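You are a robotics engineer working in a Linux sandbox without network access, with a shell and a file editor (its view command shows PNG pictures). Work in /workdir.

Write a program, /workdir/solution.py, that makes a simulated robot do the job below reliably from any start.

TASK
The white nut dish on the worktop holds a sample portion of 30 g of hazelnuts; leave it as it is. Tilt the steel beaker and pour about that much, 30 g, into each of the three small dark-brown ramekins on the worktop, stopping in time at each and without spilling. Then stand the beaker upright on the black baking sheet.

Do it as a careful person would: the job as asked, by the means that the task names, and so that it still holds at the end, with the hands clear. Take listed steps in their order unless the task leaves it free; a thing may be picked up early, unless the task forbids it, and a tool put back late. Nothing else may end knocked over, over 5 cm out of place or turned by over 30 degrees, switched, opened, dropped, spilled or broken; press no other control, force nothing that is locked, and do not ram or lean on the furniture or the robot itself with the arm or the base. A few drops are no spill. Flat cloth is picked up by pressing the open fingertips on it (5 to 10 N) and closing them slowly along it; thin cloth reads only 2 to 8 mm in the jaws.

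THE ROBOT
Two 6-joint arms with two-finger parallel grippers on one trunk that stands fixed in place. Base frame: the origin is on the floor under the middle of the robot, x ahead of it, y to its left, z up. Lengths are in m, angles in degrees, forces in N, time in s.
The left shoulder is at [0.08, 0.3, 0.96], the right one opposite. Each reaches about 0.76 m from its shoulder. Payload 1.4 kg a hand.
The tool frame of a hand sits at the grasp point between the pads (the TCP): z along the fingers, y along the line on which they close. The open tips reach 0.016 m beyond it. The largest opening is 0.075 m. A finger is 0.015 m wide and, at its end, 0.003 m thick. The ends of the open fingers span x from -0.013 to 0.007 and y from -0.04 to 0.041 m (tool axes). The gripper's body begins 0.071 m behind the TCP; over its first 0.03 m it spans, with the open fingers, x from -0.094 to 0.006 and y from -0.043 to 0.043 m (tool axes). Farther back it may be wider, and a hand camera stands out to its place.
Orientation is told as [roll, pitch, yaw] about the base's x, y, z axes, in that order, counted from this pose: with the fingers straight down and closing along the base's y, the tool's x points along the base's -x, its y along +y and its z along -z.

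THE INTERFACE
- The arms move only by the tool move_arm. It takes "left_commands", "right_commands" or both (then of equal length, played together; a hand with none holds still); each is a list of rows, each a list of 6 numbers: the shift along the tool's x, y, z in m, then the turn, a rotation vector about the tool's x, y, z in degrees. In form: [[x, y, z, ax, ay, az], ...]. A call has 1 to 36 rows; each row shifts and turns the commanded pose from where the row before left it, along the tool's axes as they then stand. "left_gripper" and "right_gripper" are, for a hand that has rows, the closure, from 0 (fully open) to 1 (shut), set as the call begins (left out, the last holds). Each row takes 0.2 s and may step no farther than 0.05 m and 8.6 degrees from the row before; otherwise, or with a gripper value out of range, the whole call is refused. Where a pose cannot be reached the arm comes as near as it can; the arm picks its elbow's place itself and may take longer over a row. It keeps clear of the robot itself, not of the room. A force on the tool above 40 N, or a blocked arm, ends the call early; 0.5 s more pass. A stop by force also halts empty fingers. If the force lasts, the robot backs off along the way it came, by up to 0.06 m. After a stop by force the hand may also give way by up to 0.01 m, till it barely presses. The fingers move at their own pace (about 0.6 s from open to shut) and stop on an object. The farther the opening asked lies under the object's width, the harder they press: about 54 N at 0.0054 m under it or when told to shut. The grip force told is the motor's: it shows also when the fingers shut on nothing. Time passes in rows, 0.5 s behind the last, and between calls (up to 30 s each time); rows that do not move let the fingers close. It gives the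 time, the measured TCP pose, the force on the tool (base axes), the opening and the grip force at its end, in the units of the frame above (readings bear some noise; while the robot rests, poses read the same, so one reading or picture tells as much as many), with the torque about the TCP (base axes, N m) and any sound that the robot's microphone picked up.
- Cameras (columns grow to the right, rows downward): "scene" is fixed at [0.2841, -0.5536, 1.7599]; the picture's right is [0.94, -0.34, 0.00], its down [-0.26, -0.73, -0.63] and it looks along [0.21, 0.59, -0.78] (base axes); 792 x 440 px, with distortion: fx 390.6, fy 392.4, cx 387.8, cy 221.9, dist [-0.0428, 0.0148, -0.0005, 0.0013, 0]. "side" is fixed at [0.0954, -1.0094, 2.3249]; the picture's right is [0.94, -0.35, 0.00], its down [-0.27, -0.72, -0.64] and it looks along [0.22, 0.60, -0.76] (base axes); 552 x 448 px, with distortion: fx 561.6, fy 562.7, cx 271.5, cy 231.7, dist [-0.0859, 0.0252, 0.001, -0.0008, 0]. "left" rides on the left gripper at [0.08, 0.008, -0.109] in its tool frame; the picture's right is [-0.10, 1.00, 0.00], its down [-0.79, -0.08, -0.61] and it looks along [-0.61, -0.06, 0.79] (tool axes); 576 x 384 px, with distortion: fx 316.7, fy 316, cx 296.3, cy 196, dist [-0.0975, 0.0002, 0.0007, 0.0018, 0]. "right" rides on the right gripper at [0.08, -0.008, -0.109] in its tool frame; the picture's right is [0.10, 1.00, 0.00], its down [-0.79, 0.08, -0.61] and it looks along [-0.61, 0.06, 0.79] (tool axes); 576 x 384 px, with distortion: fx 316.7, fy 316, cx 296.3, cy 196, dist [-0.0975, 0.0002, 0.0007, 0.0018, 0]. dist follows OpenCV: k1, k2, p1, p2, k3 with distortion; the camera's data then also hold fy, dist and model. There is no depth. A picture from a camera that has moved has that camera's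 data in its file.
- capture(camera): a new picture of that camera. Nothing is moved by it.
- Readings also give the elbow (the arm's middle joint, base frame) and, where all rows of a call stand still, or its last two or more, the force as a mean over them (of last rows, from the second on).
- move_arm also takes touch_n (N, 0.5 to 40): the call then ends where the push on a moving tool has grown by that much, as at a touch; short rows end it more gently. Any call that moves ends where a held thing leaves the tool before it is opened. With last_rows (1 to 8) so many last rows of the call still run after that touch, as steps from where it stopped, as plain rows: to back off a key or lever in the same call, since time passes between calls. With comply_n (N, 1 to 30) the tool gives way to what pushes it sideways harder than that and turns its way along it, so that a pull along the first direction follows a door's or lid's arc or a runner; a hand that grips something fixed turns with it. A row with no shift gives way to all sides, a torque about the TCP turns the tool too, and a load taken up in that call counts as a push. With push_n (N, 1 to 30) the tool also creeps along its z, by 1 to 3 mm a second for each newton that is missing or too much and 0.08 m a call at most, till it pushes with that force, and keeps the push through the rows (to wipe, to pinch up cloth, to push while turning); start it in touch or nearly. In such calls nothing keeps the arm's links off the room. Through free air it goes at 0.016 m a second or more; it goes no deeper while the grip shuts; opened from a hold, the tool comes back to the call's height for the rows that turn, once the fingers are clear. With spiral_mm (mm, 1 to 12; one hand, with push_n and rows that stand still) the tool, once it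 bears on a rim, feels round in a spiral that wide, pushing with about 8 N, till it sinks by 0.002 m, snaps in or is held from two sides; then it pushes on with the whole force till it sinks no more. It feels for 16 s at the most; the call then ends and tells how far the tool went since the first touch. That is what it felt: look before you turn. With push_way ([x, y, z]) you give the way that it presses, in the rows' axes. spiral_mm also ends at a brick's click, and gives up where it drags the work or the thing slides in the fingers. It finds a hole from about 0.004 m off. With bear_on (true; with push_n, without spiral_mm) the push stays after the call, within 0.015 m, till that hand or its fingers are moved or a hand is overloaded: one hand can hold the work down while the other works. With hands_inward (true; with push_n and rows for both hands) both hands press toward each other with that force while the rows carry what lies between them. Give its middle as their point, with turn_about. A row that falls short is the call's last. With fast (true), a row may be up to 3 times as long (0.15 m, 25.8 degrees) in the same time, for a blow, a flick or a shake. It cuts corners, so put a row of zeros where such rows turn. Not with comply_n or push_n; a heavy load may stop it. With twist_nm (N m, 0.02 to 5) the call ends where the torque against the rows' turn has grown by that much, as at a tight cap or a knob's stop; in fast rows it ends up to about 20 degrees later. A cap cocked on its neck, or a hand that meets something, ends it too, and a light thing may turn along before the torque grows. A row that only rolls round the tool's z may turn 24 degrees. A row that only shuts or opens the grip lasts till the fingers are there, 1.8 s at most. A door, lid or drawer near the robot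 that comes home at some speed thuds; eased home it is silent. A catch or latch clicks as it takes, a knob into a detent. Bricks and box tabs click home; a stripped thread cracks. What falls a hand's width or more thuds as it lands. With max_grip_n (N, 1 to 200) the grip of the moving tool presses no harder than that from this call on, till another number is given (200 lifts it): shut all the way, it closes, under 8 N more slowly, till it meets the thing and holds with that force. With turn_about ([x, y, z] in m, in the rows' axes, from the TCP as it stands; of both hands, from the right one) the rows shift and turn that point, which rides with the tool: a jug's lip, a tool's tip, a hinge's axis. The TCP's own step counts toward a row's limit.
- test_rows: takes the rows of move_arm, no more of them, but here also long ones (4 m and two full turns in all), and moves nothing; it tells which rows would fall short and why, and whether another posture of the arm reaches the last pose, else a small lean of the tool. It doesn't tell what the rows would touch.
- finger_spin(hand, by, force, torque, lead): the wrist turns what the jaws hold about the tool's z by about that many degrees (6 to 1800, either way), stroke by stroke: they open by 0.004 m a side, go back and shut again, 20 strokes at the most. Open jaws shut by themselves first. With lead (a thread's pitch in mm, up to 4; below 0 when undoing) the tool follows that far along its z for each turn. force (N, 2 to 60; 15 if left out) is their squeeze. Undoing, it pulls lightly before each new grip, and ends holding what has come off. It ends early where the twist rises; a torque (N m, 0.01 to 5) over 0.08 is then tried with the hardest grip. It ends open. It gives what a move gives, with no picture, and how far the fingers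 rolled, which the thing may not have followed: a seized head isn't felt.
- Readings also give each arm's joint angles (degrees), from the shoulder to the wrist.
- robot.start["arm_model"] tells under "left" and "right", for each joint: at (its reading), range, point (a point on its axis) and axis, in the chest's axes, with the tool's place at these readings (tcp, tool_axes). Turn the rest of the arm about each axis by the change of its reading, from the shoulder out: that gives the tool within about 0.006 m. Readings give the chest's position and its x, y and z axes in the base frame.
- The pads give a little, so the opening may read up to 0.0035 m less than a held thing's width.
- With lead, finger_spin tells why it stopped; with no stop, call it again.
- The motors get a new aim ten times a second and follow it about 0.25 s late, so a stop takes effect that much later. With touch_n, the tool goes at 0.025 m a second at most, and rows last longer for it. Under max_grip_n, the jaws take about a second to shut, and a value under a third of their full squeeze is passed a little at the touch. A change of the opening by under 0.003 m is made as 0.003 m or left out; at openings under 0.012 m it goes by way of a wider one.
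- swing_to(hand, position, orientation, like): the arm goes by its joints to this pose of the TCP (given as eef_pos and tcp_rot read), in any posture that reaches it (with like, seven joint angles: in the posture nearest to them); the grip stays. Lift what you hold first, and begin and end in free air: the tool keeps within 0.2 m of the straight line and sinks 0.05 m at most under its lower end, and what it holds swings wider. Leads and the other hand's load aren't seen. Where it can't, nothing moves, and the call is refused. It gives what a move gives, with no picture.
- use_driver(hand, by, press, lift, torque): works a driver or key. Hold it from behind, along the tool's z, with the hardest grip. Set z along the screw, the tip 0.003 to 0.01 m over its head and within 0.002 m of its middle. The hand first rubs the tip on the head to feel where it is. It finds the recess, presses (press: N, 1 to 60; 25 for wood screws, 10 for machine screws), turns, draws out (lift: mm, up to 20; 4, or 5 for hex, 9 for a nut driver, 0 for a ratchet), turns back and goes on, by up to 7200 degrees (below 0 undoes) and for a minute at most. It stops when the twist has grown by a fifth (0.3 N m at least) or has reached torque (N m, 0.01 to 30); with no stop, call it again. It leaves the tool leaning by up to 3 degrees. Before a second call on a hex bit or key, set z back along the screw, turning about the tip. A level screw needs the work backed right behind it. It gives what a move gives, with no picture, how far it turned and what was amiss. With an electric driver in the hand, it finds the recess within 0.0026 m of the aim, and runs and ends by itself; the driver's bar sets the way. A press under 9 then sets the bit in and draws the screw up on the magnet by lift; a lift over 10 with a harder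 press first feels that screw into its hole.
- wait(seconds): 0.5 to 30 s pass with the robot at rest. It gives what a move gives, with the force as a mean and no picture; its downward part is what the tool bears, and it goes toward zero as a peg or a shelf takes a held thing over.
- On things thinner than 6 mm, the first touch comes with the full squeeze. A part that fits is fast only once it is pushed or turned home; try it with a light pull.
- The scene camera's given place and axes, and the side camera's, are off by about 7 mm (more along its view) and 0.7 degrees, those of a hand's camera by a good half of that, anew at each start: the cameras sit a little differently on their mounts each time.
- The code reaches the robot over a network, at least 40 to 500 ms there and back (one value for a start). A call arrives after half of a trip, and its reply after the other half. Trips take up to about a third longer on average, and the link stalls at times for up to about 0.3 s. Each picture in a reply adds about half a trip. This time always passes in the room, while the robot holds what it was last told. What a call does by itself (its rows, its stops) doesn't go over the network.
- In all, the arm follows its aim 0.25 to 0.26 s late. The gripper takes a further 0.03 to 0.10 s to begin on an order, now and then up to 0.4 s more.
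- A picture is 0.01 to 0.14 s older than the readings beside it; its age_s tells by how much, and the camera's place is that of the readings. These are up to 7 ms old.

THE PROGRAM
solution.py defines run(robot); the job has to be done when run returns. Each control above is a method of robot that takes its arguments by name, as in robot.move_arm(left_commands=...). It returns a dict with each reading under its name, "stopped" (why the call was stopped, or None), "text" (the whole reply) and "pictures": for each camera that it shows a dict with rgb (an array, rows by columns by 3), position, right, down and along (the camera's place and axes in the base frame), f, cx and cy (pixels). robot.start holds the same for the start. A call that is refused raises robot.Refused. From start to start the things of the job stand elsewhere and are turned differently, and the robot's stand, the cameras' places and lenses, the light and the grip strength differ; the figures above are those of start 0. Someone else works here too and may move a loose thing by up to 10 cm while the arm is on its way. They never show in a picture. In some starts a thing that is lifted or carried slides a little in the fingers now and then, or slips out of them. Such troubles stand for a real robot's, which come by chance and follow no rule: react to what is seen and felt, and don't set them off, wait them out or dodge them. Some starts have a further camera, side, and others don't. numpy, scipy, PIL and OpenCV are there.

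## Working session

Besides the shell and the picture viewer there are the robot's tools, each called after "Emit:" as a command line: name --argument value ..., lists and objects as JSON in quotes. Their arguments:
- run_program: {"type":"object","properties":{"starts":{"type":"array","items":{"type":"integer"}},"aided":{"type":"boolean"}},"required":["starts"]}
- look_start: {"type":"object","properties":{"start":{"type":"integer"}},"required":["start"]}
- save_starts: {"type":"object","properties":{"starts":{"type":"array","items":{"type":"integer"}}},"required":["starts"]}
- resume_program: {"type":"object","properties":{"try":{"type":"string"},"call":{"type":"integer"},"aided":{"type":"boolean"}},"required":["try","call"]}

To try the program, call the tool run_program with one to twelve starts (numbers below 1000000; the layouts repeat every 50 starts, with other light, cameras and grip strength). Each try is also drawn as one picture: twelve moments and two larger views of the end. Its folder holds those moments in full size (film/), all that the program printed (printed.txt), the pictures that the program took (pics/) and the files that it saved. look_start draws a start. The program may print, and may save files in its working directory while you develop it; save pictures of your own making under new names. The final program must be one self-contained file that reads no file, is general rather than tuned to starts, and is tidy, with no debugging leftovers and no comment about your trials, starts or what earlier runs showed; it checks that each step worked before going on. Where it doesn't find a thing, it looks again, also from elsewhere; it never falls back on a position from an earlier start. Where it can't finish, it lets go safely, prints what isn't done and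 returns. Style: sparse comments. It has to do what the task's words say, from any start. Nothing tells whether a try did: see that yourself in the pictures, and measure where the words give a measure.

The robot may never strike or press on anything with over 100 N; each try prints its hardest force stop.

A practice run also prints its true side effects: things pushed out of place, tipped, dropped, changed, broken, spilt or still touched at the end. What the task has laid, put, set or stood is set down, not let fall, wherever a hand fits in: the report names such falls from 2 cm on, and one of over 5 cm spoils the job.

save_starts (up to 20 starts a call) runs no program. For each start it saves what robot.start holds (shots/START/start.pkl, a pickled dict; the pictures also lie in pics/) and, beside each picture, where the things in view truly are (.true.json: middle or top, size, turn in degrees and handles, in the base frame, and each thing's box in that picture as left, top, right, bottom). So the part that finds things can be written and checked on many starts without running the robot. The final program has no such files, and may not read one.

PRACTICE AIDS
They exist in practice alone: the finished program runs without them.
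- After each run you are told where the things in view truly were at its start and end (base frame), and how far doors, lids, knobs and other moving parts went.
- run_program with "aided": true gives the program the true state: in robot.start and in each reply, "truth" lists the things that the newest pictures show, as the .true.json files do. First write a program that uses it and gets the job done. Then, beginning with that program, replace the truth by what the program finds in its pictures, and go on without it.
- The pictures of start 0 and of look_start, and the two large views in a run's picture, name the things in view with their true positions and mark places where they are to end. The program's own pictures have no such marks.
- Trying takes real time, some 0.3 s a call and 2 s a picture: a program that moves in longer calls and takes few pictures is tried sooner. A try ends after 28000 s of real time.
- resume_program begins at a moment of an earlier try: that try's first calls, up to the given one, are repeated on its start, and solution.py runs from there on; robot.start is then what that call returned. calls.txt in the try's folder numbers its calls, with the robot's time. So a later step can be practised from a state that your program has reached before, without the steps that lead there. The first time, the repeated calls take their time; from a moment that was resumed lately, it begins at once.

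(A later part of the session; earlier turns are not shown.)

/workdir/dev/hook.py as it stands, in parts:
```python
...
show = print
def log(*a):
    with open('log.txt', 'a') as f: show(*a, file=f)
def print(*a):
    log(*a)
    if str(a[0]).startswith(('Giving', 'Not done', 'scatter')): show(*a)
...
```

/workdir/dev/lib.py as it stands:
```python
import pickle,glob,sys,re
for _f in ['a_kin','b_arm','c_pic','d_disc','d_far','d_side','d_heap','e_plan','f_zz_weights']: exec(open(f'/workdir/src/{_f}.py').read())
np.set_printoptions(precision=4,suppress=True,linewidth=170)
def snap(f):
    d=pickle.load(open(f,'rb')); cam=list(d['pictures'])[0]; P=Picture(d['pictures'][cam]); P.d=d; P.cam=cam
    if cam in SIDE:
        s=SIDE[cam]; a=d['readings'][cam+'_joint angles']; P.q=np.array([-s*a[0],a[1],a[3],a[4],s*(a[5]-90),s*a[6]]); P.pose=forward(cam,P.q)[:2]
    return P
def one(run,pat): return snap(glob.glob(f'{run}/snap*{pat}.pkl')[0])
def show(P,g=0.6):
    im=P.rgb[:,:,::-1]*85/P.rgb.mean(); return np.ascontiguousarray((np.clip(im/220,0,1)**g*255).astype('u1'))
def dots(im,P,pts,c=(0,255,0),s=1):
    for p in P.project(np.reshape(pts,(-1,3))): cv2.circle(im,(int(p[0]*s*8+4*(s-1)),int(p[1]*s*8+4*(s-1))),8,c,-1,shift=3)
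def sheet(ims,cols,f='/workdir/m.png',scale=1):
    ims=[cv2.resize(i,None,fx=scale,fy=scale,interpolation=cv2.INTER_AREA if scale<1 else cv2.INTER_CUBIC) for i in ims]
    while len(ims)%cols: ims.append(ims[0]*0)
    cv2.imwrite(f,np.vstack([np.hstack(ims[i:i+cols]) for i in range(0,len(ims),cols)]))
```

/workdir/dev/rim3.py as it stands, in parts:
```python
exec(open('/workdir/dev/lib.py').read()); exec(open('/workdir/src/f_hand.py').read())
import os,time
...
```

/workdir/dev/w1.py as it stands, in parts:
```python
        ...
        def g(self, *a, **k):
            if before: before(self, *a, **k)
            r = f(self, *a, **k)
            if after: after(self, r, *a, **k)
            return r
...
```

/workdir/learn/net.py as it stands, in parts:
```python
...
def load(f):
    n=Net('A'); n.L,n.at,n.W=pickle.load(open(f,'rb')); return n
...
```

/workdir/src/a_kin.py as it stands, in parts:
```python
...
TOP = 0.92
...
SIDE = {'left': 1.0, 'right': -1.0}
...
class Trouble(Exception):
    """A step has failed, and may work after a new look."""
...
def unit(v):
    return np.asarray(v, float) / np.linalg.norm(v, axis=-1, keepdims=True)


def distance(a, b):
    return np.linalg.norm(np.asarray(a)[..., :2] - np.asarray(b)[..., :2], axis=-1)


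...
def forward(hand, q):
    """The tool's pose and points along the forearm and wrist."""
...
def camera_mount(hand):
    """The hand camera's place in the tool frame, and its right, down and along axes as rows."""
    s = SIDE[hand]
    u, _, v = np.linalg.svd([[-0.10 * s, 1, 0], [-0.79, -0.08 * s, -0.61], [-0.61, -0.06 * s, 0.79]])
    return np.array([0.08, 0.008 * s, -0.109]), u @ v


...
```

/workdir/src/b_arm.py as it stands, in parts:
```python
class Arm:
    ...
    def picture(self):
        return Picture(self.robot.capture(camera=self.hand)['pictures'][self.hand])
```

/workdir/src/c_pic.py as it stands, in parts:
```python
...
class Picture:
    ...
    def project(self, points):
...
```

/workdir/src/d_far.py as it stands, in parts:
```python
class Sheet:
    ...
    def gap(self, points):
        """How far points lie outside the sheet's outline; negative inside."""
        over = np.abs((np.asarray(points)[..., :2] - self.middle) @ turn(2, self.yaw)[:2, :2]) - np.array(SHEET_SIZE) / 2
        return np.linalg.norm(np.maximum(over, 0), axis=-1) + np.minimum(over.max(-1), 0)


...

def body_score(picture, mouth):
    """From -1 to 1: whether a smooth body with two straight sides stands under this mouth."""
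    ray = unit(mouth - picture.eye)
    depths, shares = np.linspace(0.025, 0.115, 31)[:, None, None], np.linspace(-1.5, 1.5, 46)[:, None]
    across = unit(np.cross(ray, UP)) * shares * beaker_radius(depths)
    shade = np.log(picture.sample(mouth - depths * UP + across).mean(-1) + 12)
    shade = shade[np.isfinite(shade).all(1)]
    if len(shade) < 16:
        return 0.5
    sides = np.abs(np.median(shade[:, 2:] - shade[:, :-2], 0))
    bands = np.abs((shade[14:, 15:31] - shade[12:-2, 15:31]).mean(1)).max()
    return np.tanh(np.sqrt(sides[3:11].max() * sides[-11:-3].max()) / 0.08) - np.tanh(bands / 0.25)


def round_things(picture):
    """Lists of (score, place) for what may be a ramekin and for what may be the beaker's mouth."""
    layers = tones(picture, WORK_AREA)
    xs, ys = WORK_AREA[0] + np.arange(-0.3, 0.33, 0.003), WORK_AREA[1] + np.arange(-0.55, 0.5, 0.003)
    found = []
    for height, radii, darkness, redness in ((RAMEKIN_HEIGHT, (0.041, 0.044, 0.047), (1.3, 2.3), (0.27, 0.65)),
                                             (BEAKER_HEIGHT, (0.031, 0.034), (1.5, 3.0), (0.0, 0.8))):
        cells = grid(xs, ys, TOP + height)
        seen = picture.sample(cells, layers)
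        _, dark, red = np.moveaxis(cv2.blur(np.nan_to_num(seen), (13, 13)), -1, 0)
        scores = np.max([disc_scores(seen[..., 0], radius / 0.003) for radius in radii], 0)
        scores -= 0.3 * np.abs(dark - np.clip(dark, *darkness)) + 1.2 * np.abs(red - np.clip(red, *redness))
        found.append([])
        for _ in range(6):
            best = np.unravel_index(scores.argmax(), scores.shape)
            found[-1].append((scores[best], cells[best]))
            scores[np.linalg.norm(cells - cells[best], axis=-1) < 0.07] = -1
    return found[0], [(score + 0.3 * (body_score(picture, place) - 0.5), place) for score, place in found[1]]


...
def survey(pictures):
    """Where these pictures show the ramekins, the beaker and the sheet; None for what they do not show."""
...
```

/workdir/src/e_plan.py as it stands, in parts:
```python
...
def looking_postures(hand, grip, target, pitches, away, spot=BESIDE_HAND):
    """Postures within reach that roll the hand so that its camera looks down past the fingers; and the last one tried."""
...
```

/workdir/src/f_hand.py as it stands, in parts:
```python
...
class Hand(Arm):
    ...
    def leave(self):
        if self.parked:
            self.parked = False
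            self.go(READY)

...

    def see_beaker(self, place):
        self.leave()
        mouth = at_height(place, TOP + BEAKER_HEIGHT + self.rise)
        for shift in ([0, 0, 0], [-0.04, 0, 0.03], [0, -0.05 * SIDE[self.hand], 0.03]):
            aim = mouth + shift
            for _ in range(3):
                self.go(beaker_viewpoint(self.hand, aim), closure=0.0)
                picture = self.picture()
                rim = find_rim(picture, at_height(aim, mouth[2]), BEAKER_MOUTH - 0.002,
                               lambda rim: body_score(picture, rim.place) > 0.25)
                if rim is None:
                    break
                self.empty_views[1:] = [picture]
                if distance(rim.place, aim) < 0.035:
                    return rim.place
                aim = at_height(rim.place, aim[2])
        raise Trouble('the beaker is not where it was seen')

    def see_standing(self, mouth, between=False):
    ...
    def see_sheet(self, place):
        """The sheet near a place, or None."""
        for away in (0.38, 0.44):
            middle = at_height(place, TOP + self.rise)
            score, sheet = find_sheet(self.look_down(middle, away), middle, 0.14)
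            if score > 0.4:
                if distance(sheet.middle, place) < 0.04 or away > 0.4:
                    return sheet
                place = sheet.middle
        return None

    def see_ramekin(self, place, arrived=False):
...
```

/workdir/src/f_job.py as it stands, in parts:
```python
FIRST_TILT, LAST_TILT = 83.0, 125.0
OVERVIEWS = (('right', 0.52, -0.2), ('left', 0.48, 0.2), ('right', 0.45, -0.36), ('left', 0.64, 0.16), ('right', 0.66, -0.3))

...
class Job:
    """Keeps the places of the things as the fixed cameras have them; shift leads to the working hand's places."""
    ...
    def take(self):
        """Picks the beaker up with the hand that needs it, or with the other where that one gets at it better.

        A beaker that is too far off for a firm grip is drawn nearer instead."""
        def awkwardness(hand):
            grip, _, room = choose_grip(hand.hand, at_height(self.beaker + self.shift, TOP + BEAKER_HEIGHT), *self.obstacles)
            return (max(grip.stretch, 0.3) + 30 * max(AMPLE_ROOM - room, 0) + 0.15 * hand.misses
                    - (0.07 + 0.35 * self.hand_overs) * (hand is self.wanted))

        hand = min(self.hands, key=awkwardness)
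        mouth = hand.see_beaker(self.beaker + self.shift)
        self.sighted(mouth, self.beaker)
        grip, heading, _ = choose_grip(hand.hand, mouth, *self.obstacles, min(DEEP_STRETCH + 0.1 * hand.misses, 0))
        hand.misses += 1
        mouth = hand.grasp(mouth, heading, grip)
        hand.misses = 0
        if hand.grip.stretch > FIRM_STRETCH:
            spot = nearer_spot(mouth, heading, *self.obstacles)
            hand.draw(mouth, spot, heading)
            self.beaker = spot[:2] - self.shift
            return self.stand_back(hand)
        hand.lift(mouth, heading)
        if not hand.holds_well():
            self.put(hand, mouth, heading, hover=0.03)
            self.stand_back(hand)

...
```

View /workdir/m.png

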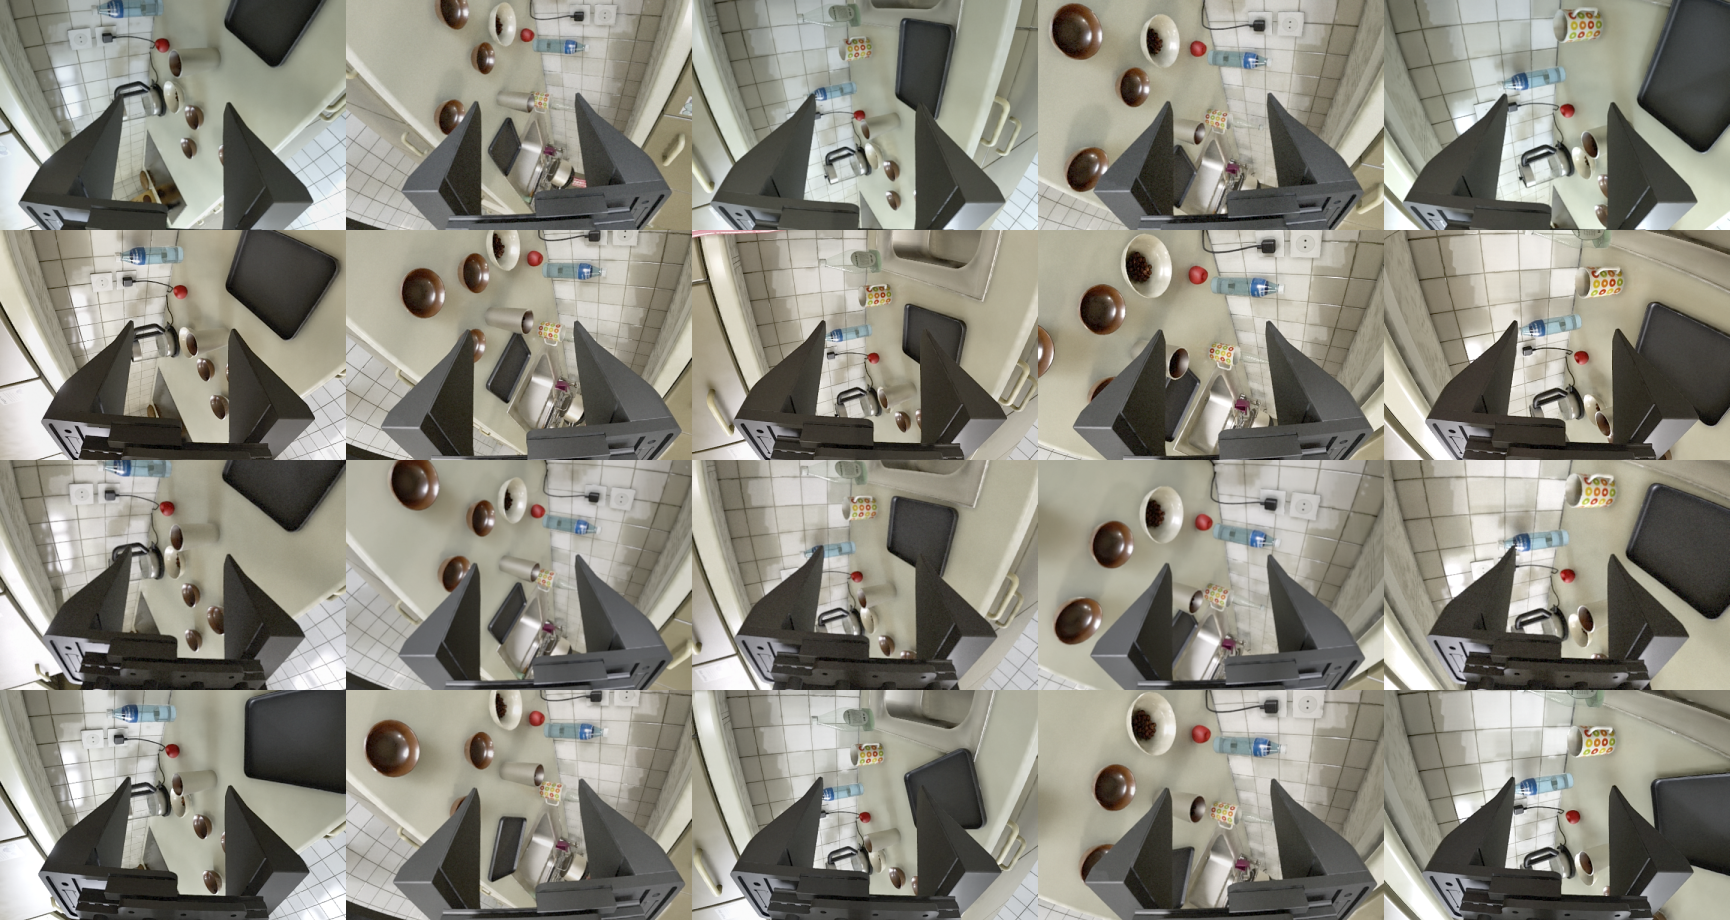

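```bash
cd /workdir; cat > dev/cover.py <<'EOF'
exec(open('/workdir/dev/lib.py').read())
import json
for s in (22,37,1):
    for f in sorted(glob.glob(f'runs/036_start{s}/snap_*_left_far.pkl')):
        P=snap(f); r,b=round_things(P); print(s,[(round(float(c[0]),2),c[1][:2].round(2).tolist()) for c in r[:3]],'|',[(round(float(c[0]),2),c[1][:2].round(2).tolist(),round(float(body_score(P,c[1])),2)) for c in sorted(b,key=lambda c:-c[0])[:2]])
T={'ramekin':[],'steel beaker':[],'small baking sheet':[]}
for f in glob.glob('shots/*/start.pkl'):
    for t in pickle.load(open(f,'rb')).get('truth') or json.load(open(glob.glob(f[:-9]+'pics/*scene.true.json')[0])):
        if isinstance(t,dict) and t['name'] in T: T[t['name']].append(t['middle'][:2])
pickle.dump(T,open('dev/places.pkl','wb'))
for k,v in T.items(): print(k,len(v),np.min(v,0),np.max(v,0))
EOF
python dev/cover.py; ls dev
```

```text
22 [(0.59, [0.49, 0.1]), (0.58, [0.63, 0.14]), (0.57, [0.52, 0.29])] | [(0.61, [0.47, 0.32], 0.5), (0.6, [0.55, 0.2], 0.28)]
22 [(0.8, [0.49, 0.1]), (0.79, [0.63, 0.16]), (0.43, [0.76, 0.13])] | [(0.86, [0.49, 0.16], 0.5), (0.72, [0.59, 0.2], 0.1)]
37 [(0.87, [0.45, 0.27]), (0.64, [0.62, 0.14]), (0.37, [0.76, 0.19])] | [(0.61, [0.42, 0.3], -0.46), (0.61, [0.54, 0.2], 0.01)]
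37 [(0.83, [0.61, 0.13]), (0.48, [0.79, -0.15]), (0.43, [0.75, 0.19])] | [(0.7, [0.58, 0.19], -0.19), (0.46, [0.71, -0.02], -0.19)]
1 [(0.62, [0.64, 0.14]), (0.61, [0.47, 0.1]), (0.39, [0.61, 0.28])] | [(0.55, [0.56, 0.2], 0.2), (0.55, [0.43, 0.17], 0.27)]
1 [(0.83, [0.63, 0.27]), (0.73, [0.66, 0.12]), (0.68, [0.48, 0.08])] | [(0.79, [0.59, 0.28], 0.5), (0.61, [0.48, 0.15], 0.08)]
arm0.py
base.py
bk.py
bk2.py
bv.py
cache.py
cam.py
clear.py
cover.py
crude.py
ctl0.py
dump.py
e1.py
e10.py
e2.py
e3.py
e4.py
e5.py
e6.py
e7.py
e7base.py
e8.py
e9.py
elev.py
f1.py
far.pkl
farst.py
fing.py
foot.py
fs1.pkl
fs1.py
fs2.py
fs3.pkl
fs3.py
g1.py
g2.py
g3.py
g4.py
g5.py
geo.py
gripof.py
gseq.py
h1.py
h2.py
h3.py
hook.py
kin.py
labels.py
lay.py
lib.py
lib0.py
loose.py
mk.sh
mont.py
moved.py
moved2.py
mv.py
mv1.py
mv2.py
mv3.py
near.py
nuts.py
nuts2.py
ov.py
ov0.png
ov1.png
ov2.png
ov3.png
ov4.png
ov5.png
ov6.png
p1.py
p2.py
p3.py
p4.py
p5.py
p6.py
pics.py
places.pkl
r1.py
rim1.py
rim2.py
rim3.py
rimcases.pkl
s1.py
s10.py
s2.py
s3.py
s4.py
scatter.py
seq.py
seq2.py
sh1.py
smoke.py
sq.py
st.py
t1.py
t2.py
t3.py
t4.py
t5.py
t6.py
t7.py
t8.py
tr.pkl
tr.py
trp.py
v1.py
w1.py
w2.py
w3.py
w4.py
wide.py
x1.py
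x2.py
x3.py
z.png
z.py
z1.pyTraceback (most recent call last):
  File "/workdir/dev/cover.py", line 11, in <module>
    for k,v in T.items(): print(k,len(v),np.min(v,0),np.max(v,0))
                                         ~~~~~~^^^^^
    return _wrapreduction(a, np.minimum, 'min', axis, None, out,
                          keepdims=keepdims, initial=initial, where=where)
    return ufunc.reduce(obj, axis, dtype, out, **passkwargs)
           ~~~~~~~~~~~~^^^^^^^^^^^^^^^^^^^^^^^^^^^^^^^^^^^^^
ValueError: zero-size array to reduction operation minimum which has no identity
```

```bash
cd /workdir; cat dev/farst.py | head -30; f=$(ls shots/1/pics/*scene.true.json); head -c 500 $f
```

```text
exec(open('/workdir/dev/lib.py').read())
ims=[]; SP=np.array([0.007, 0.007, 0.008, 0.02, 0.03])
for run,n in eval(sys.argv[1]):
    fs=sorted(glob.glob(f'/workdir/runs/{run}/snap_*'),key=lambda f:int(f.split('snap_')[1].split('_')[0])); k=0
    st=pickle.load(open('/workdir/shots/%s/start.pkl'%run.split('start')[1],'rb')); ev={h:[Picture(st['pictures'][h])] for h in SIDE}
    for f in fs:
        if 'beaker' in f: P=snap(f); ev[P.cam][1:]=[P]
        if 'standing' not in f: continue
        P=snap(f); mask=gripper_mask(ev[P.cam]+[P]); m,a,sc=fit_beaker(P,P.d['extra'],UP,SP,mask); p,R=P.pose; h=P.cam
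        m2,a2,sc2=fit_beaker(P,m,UP,SP*[1,1,1,5,1],mask)
        hd=np.degrees(np.arctan2(R[1,2],R[0,2])); g=Grip(1); q=standing_posture(h,g,m,hd); e=forward(h,q)
        print(run,P.d['call'],h,'true d %.3f'%distance([t for t in P.d['truth'] if 'beaker' in t['name']][0]['centre'],arm_base(h)) if any('beaker' in t['name'] for t in P.d['truth']) else '','seen d %.3f z %.3f'%(distance(m,arm_base(h)),m[2]),'sc %.2f'%sc,'hd-bearing %.0f'%(hd-bearing(h,m)),'pitch %.1f'%np.degrees(-np.arcsin(R[2,2])),'ahead at end %.0f'%(1000*(m-e[0])@e[1][:,2]),'q',q.round(),'| free lean %.1f sc %.2f d %.3f'%(np.degrees(np.arcsin(a2@unit(R[:,2]*[1,1,0]))),sc2,distance(m2,arm_base(h))))
        im=show(P)
        for pts in outline(P.eye,m,a): dots(im,P,pts[::3])
        ims.append(cv2.resize(im,(576,384))); k+=1
        if k>=n: break
sheet(ims,3,scale=.7)
{"time_s": 0.0, "things": [{"name": "steel beaker", "centre": [0.709, -0.105, 0.983], "size": [0.072, 0.072, 0.125], "yaw": 147.0, "tilt": 0, "foot_top_z": [0.92, 1.045], "box": [457, 214, 489, 261]}, {"name": "ramekin", "centre": [0.484, 0.067, 0.941], "size": [0.09, 0.086, 0.041], "yaw": 107.0, "tilt": 0, "foot_top_z": [0.92, 0.961], "box": [364, 192, 395, 219]}, {"name": "ramekin", "centre": [0.643, 0.257, 0.941], "size": [0.09, 0.086, 0.041], "yaw": -47.0, "tilt": 0, "foot_top_z": [0.92, 0.9
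```

```bash
cd /workdir; cat > dev/cover.py <<'EOF'
exec(open('/workdir/dev/lib.py').read())
import json
T={'ramekin':[],'steel beaker':[],'small baking sheet':[]}
for f in glob.glob('shots/*/pics/*scene.true.json'):
    for t in json.load(open(f))['things']:
        if t['name'] in T: T[t['name']].append(t['centre'][:2])
for k,v in T.items(): print(k,len(v),np.min(v,0),np.max(v,0))
ring=lambda c,r,z: np.array([[c[0]+r*np.cos(a),c[1]+r*np.sin(a),z] for a in np.arange(8)*np.pi/4])
items=[ring(c,.05,TOP+.041) for c in T['ramekin']]+[np.vstack([ring(c,.04,TOP+.125)[::2],ring(c,.03,TOP+.02)[::2]]) for c in T['steel beaker']]+[ring(c,.09,TOP) for c in T['small baking sheet']]
items=np.array(items); kind=np.repeat([0,1,2],[len(v) for v in T.values()]); P=snap('runs/036_start1/snap_004_left_far.pkl'); C={}
for h in SIDE:
  for x in np.arange(.4,.8,.04):
    for y in np.arange(-.36,.32,.04):
        ok,q=looking_postures(h,None,np.array([x,y,TOP]),range(28,2,-2),.44)
        if not ok or abs(ok[0][0])>45: continue
        p,R,_=forward(h,ok[0]); e,cam=camera_mount(h); P.eye=p+R@e; P.axes=cam@R.T
        tips=P.project(p+np.array([[.01,-.05,.022],[.01,.05,.022]])@R.T); poly=cv2.convexHull(np.vstack([tips,[(a,b*384) for a in (0,576) for b in (.85,1)]]).astype('i4')); m=np.zeros((384,576),'u1'); cv2.fillConvexPoly(m,poly,1)
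        u=P.project(items); ins=(u>0).all(-1)&(u<[575,383]).all(-1); u=np.clip(u,0,[575,383]).astype(int)
        el=unit(P.eye-items[:,0])[:,2]
        C[h,round(x,2),round(y,2)]=(ins&(m[u[...,1],u[...,0]]==0)).all(1)&(el>np.where(kind==1,.42,.55))
got=np.zeros(len(items)); w=np.array([1,2.5,1])[kind]
for _ in range(6):
    k=max(C,key=lambda k:(C[k]*w*.15**got).sum()); got+=C[k]; print(k,[round((got[kind==i]>0).mean(),2) for i in range(3)])
EOF
python dev/cover.py; ls shots | wc -l
```

```text
ramekin 114 [ 0.39  -0.127] [0.773 0.316]
steel beaker 38 [ 0.527 -0.208] [0.8   0.042]
small baking sheet 38 [ 0.395 -0.414] [ 0.714 -0.198]
('left', np.float64(0.52), np.float64(-0.0)) [np.float64(0.2), np.float64(0.66), np.float64(0.03)]
('left', np.float64(0.44), np.float64(0.16)) [np.float64(0.6), np.float64(0.68), np.float64(0.03)]
('right', np.float64(0.52), np.float64(-0.12)) [np.float64(0.61), np.float64(0.97), np.float64(0.03)]
('left', np.float64(0.48), np.float64(-0.08)) [np.float64(0.69), np.float64(1.0), np.float64(0.21)]
('left', np.float64(0.52), np.float64(0.2)) [np.float64(0.87), np.float64(1.0), np.float64(0.21)]
('right', np.float64(0.4), np.float64(-0.32)) [np.float64(0.87), np.float64(1.0), np.float64(0.68)]
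38
```

```bash
cd /workdir; python - <<'EOF'
s=open('src/d_far.py').read()
s=s.replace('''def body_score(picture, mouth):
    """From -1 to 1: whether a smooth body with two straight sides stands under this mouth."""''','''def body_score(picture, mouth, unseen=0.5):
    """From -1 to 1: whether a smooth body with two straight sides stands under this mouth."""''').replace('''    if len(shade) < 16:
        return 0.5''','''    if len(shade) < 16:
        return unseen''')
s=s.replace('''    return found[0], [(score + 0.3 * (body_score(picture, place) - 0.5), place) for score, place in found[1]]''','''    sharpness = np.interp(picture.eye[2] - TOP, (0.5, 0.7), (1.0, 0.3))
    return found[0], [(score + sharpness * (body_score(picture, place, 0.0) - 0.5), place) for score, place in found[1]]''')
open('src/d_far.py','w').write(s)
s=open('src/f_job.py').read()
i=s.index('OVERVIEWS = '); j=s.index('\n',i)
s=s[:i]+"""OVERVIEWS = (('left', 0.52, 0.0), ('right', 0.48, -0.28), ('left', 0.46, 0.18), ('right', 0.52, -0.12),
             ('left', 0.58, 0.2), ('right', 0.62, -0.3), ('left', 0.64, 0.06), ('left', 0.44, -0.06))"""+s[j:]
s=s.replace('''        mouth = hand.see_beaker(self.beaker + self.shift)
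        self.sighted''','''        mouth = hand.see_beaker(self.beaker + self.shift)
        if mouth is None:
            self.beaker = None
            raise Trouble('the beaker is not where it was seen')
        self.sighted''')
open('src/f_job.py','w').write(s)
s=open('src/f_hand.py').read()
s=s.replace('''    def see_beaker(self, place):
        self.leave()''','''    def see_beaker(self, place):
        """The mouth of the beaker that stands near a place, or None."""
        self.leave()''').replace('''        raise Trouble('the beaker is not where it was seen')
''','''        return None
''')
open('src/f_hand.py','w').write(s)
EOF
cat > dev/farall.py <<'EOF'
exec(open('/workdir/dev/lib.py').read()); import json
for f in sorted(glob.glob('shots/*/start.pkl')):
    st=pickle.load(open(f,'rb')); T=json.load(open(glob.glob(f[:-9]+'pics/*scene.true.json')[0]))['things']
    r,b,s=survey([Picture(st['pictures'][n]) for n in ('scene','side') if n in st['pictures']])
    tr=lambda n:[np.array(t['centre'][:2]) for t in T if t['name']==n]
    e=[min(distance(t,x) for x in r[:3]) for t in tr('ramekin')]+[distance(tr('steel beaker')[0],b) if b is not None else 9,distance(tr('small baking sheet')[0],s.middle) if s else 9]
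    print(f.split('/')[1],round(1000*max(e)),end='; ',flush=True)
EOF
time python dev/farall.py
cat > dev/w3.py <<'EOF'
def BEFORE(spy):
    import os
    global survey
    seed = int(abs(spy.start['pictures']['scene']['position'][0]) * 1e4); g = np.random.default_rng(seed)
    mode = seed % 3; real = survey; nfix = len([n for n in ('scene', 'side') if n in spy.start['pictures']]); done = set(); show('mode', mode)
    def blind(pictures):
        if 'first' in done: return real(pictures)
        if len(pictures) <= nfix: return [], None, None
        r = real(pictures[nfix:]); log('hand', len(pictures), np.round(r[0], 3).tolist(), r[1] if r[1] is None else np.round(r[1], 3), r[2] and r[2].middle.round(3))
        if len(pictures) == nfix + len(OVERVIEWS): show('overview incomplete?', len(r[0]), r[1], r[2]); return real(pictures)
        return r
    if mode == 0: survey = blind
    def free(j, p, r, skip=None):
        for _ in range(200):
            a = g.uniform(0, 6.3); c = p + g.uniform(.05, .1) * np.array([np.cos(a), np.sin(a)])
            if all(distance(c, x) > r + .05 for i, x in enumerate(j.ramekins) if i != skip) and j.sheet.gap(c) > r and .42 < c[0] < .75: return c
        return p
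    step, fill, finish = Job.step, Job.fill, Job.finish
    def s(j):
        if 'first' not in done:
            done.add('first')
            if mode == 1: j.beaker = free(j, j.beaker, .036); log('PERTURB beaker')
        return step(j)
    def f(j, h, k):
        if mode == 2 and 'ram' not in done and j.grams.sum() > 20 and j.grams[k] == 0:
            done.add('ram'); j.ramekins[k] = free(j, j.ramekins[k], .045, k); log('PERTURB ramekin', k)
        return fill(j, h, k)
    def e(j, h):
        if mode == 1 and 'sheet' not in done:
            done.add('sheet'); a = g.uniform(0, 6.3); j.sheet = Sheet(j.sheet.middle + .09 * np.array([np.cos(a), np.sin(a)]), j.sheet.yaw); log('PERTURB sheet')
        return finish(j, h)
    Job.step, Job.fill, Job.finish = s, f, e
EOF
dev/mk.sh dev/hook.py dev/w1.py dev/w3.py; python -u dev/smoke.py 029_start33 40 | tail -3; ls dev/moved*.py dev/mv*.py; head -20 dev/moved2.py
```

```text
0 10; 1 16; 10 9000; 12 18; 13 8; 14 23; 15 3; 16 7; 17 21; 18 17; 19 14; 2 8; 20 15; 21 25; 22 7; 23 9; 24 9; 25 36; 26 9; 27 37; 28 15; 29 16; 3 8; 30 13; 31 13; 32 7; 33 15; 34 8; 35 16; 36 9; 37 21; 38 25; 39 21; 4 7; 5 19; 6 23; 7 14; 9 8; built
mode 1
smoke: enough
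dev/moved.py
dev/moved2.py
dev/mv.py
dev/mv1.py
dev/mv2.py
dev/mv3.py
exec(open('/workdir/dev/lib.py').read())
import json,os
for run in [r for p in sys.argv[1:] for r in sorted(glob.glob('/workdir/runs/'+p))]:
    cur=[]; out=[]
    for f in sorted(glob.glob(run+'/snap*')):
        if 'grab' in f: break
        d=pickle.load(open(f,'rb'))
        for t in d.get('truth') or []:
            if t['name'] not in('ramekin','small baking sheet'): continue
            c=np.array(t['centre']); k=[i for i,x in enumerate(cur) if np.linalg.norm(x-c)<.05]
            if not k: cur.append(c); continue
            m=c-cur[k[0]]
            if np.linalg.norm(m)>.0015: out.append('%s%s'%(os.path.basename(f)[5:-4].replace('right_','').replace('left_','L'),(m*1000).round().astype(int).tolist())); cur[k[0]]=c
    if out or len(cur)>4: print(run[-12:],len(cur),*out[:7])
real	0m31.358s
user	0m29.904s
sys	0m1.572s
```

```bash
cd /workdir; python - <<'EOF'
exec(open('/workdir/dev/lib.py').read())
st=pickle.load(open('shots/10/start.pkl','rb')); P=[Picture(st['pictures'][n]) for n in ('scene','side') if n in st['pictures']]
print(survey(P)); exec(open('old/src_035/d_far.py').read()); print(survey(P))
exec(open('src/d_far.py').read())
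for r in glob.glob('runs/03*_start*0/'):
    if int(r.split('start')[1][:-1])%50==10:
        P=[snap(f) for f in sorted(glob.glob(r+'snap_00[12]_s*'))]; print(r,survey(P))
EOF
```

```text
([array([0.4464, 0.0134]), array([0.5795, 0.0515]), array([0.4576, 0.2504])], array([ 0.5923, -0.1268]), None)
([array([0.4464, 0.0134]), array([0.5795, 0.0515]), array([0.4576, 0.2504])], array([ 0.5923, -0.1268]), None)
runs/033_start60/ ([array([0.4332, 0.0222]), array([0.4396, 0.2553]), array([0.5642, 0.0558]), array([0.6891, 0.0875])], array([ 0.5774, -0.1156]), <__main__.Sheet object at 0x7f660b16a5d0>)
runs/032_start60/ ([array([0.4332, 0.0222]), array([0.4396, 0.2553]), array([0.5642, 0.0558]), array([0.6891, 0.0875])], array([ 0.5773, -0.1157]), <__main__.Sheet object at 0x7f660b169f10>)
runs/030_start10/ ([array([0.4463, 0.0135]), array([0.5791, 0.0516]), array([0.4576, 0.2504])], array([ 0.5923, -0.1268]), <__main__.Sheet object at 0x7f660b16a090>)
runs/033_start110/ ([array([0.4501, 0.254 ]), array([0.4419, 0.0161]), array([0.5758, 0.0522])], array([ 0.5855, -0.1255]), <__main__.Sheet object at 0x7f660b16aff0>)
runs/031_start60/ ([array([0.4332, 0.0222]), array([0.4396, 0.2553]), array([0.5642, 0.0558]), array([0.6891, 0.0875])], array([ 0.5773, -0.1157]), <__main__.Sheet object at 0x7f660b16a930>)
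```

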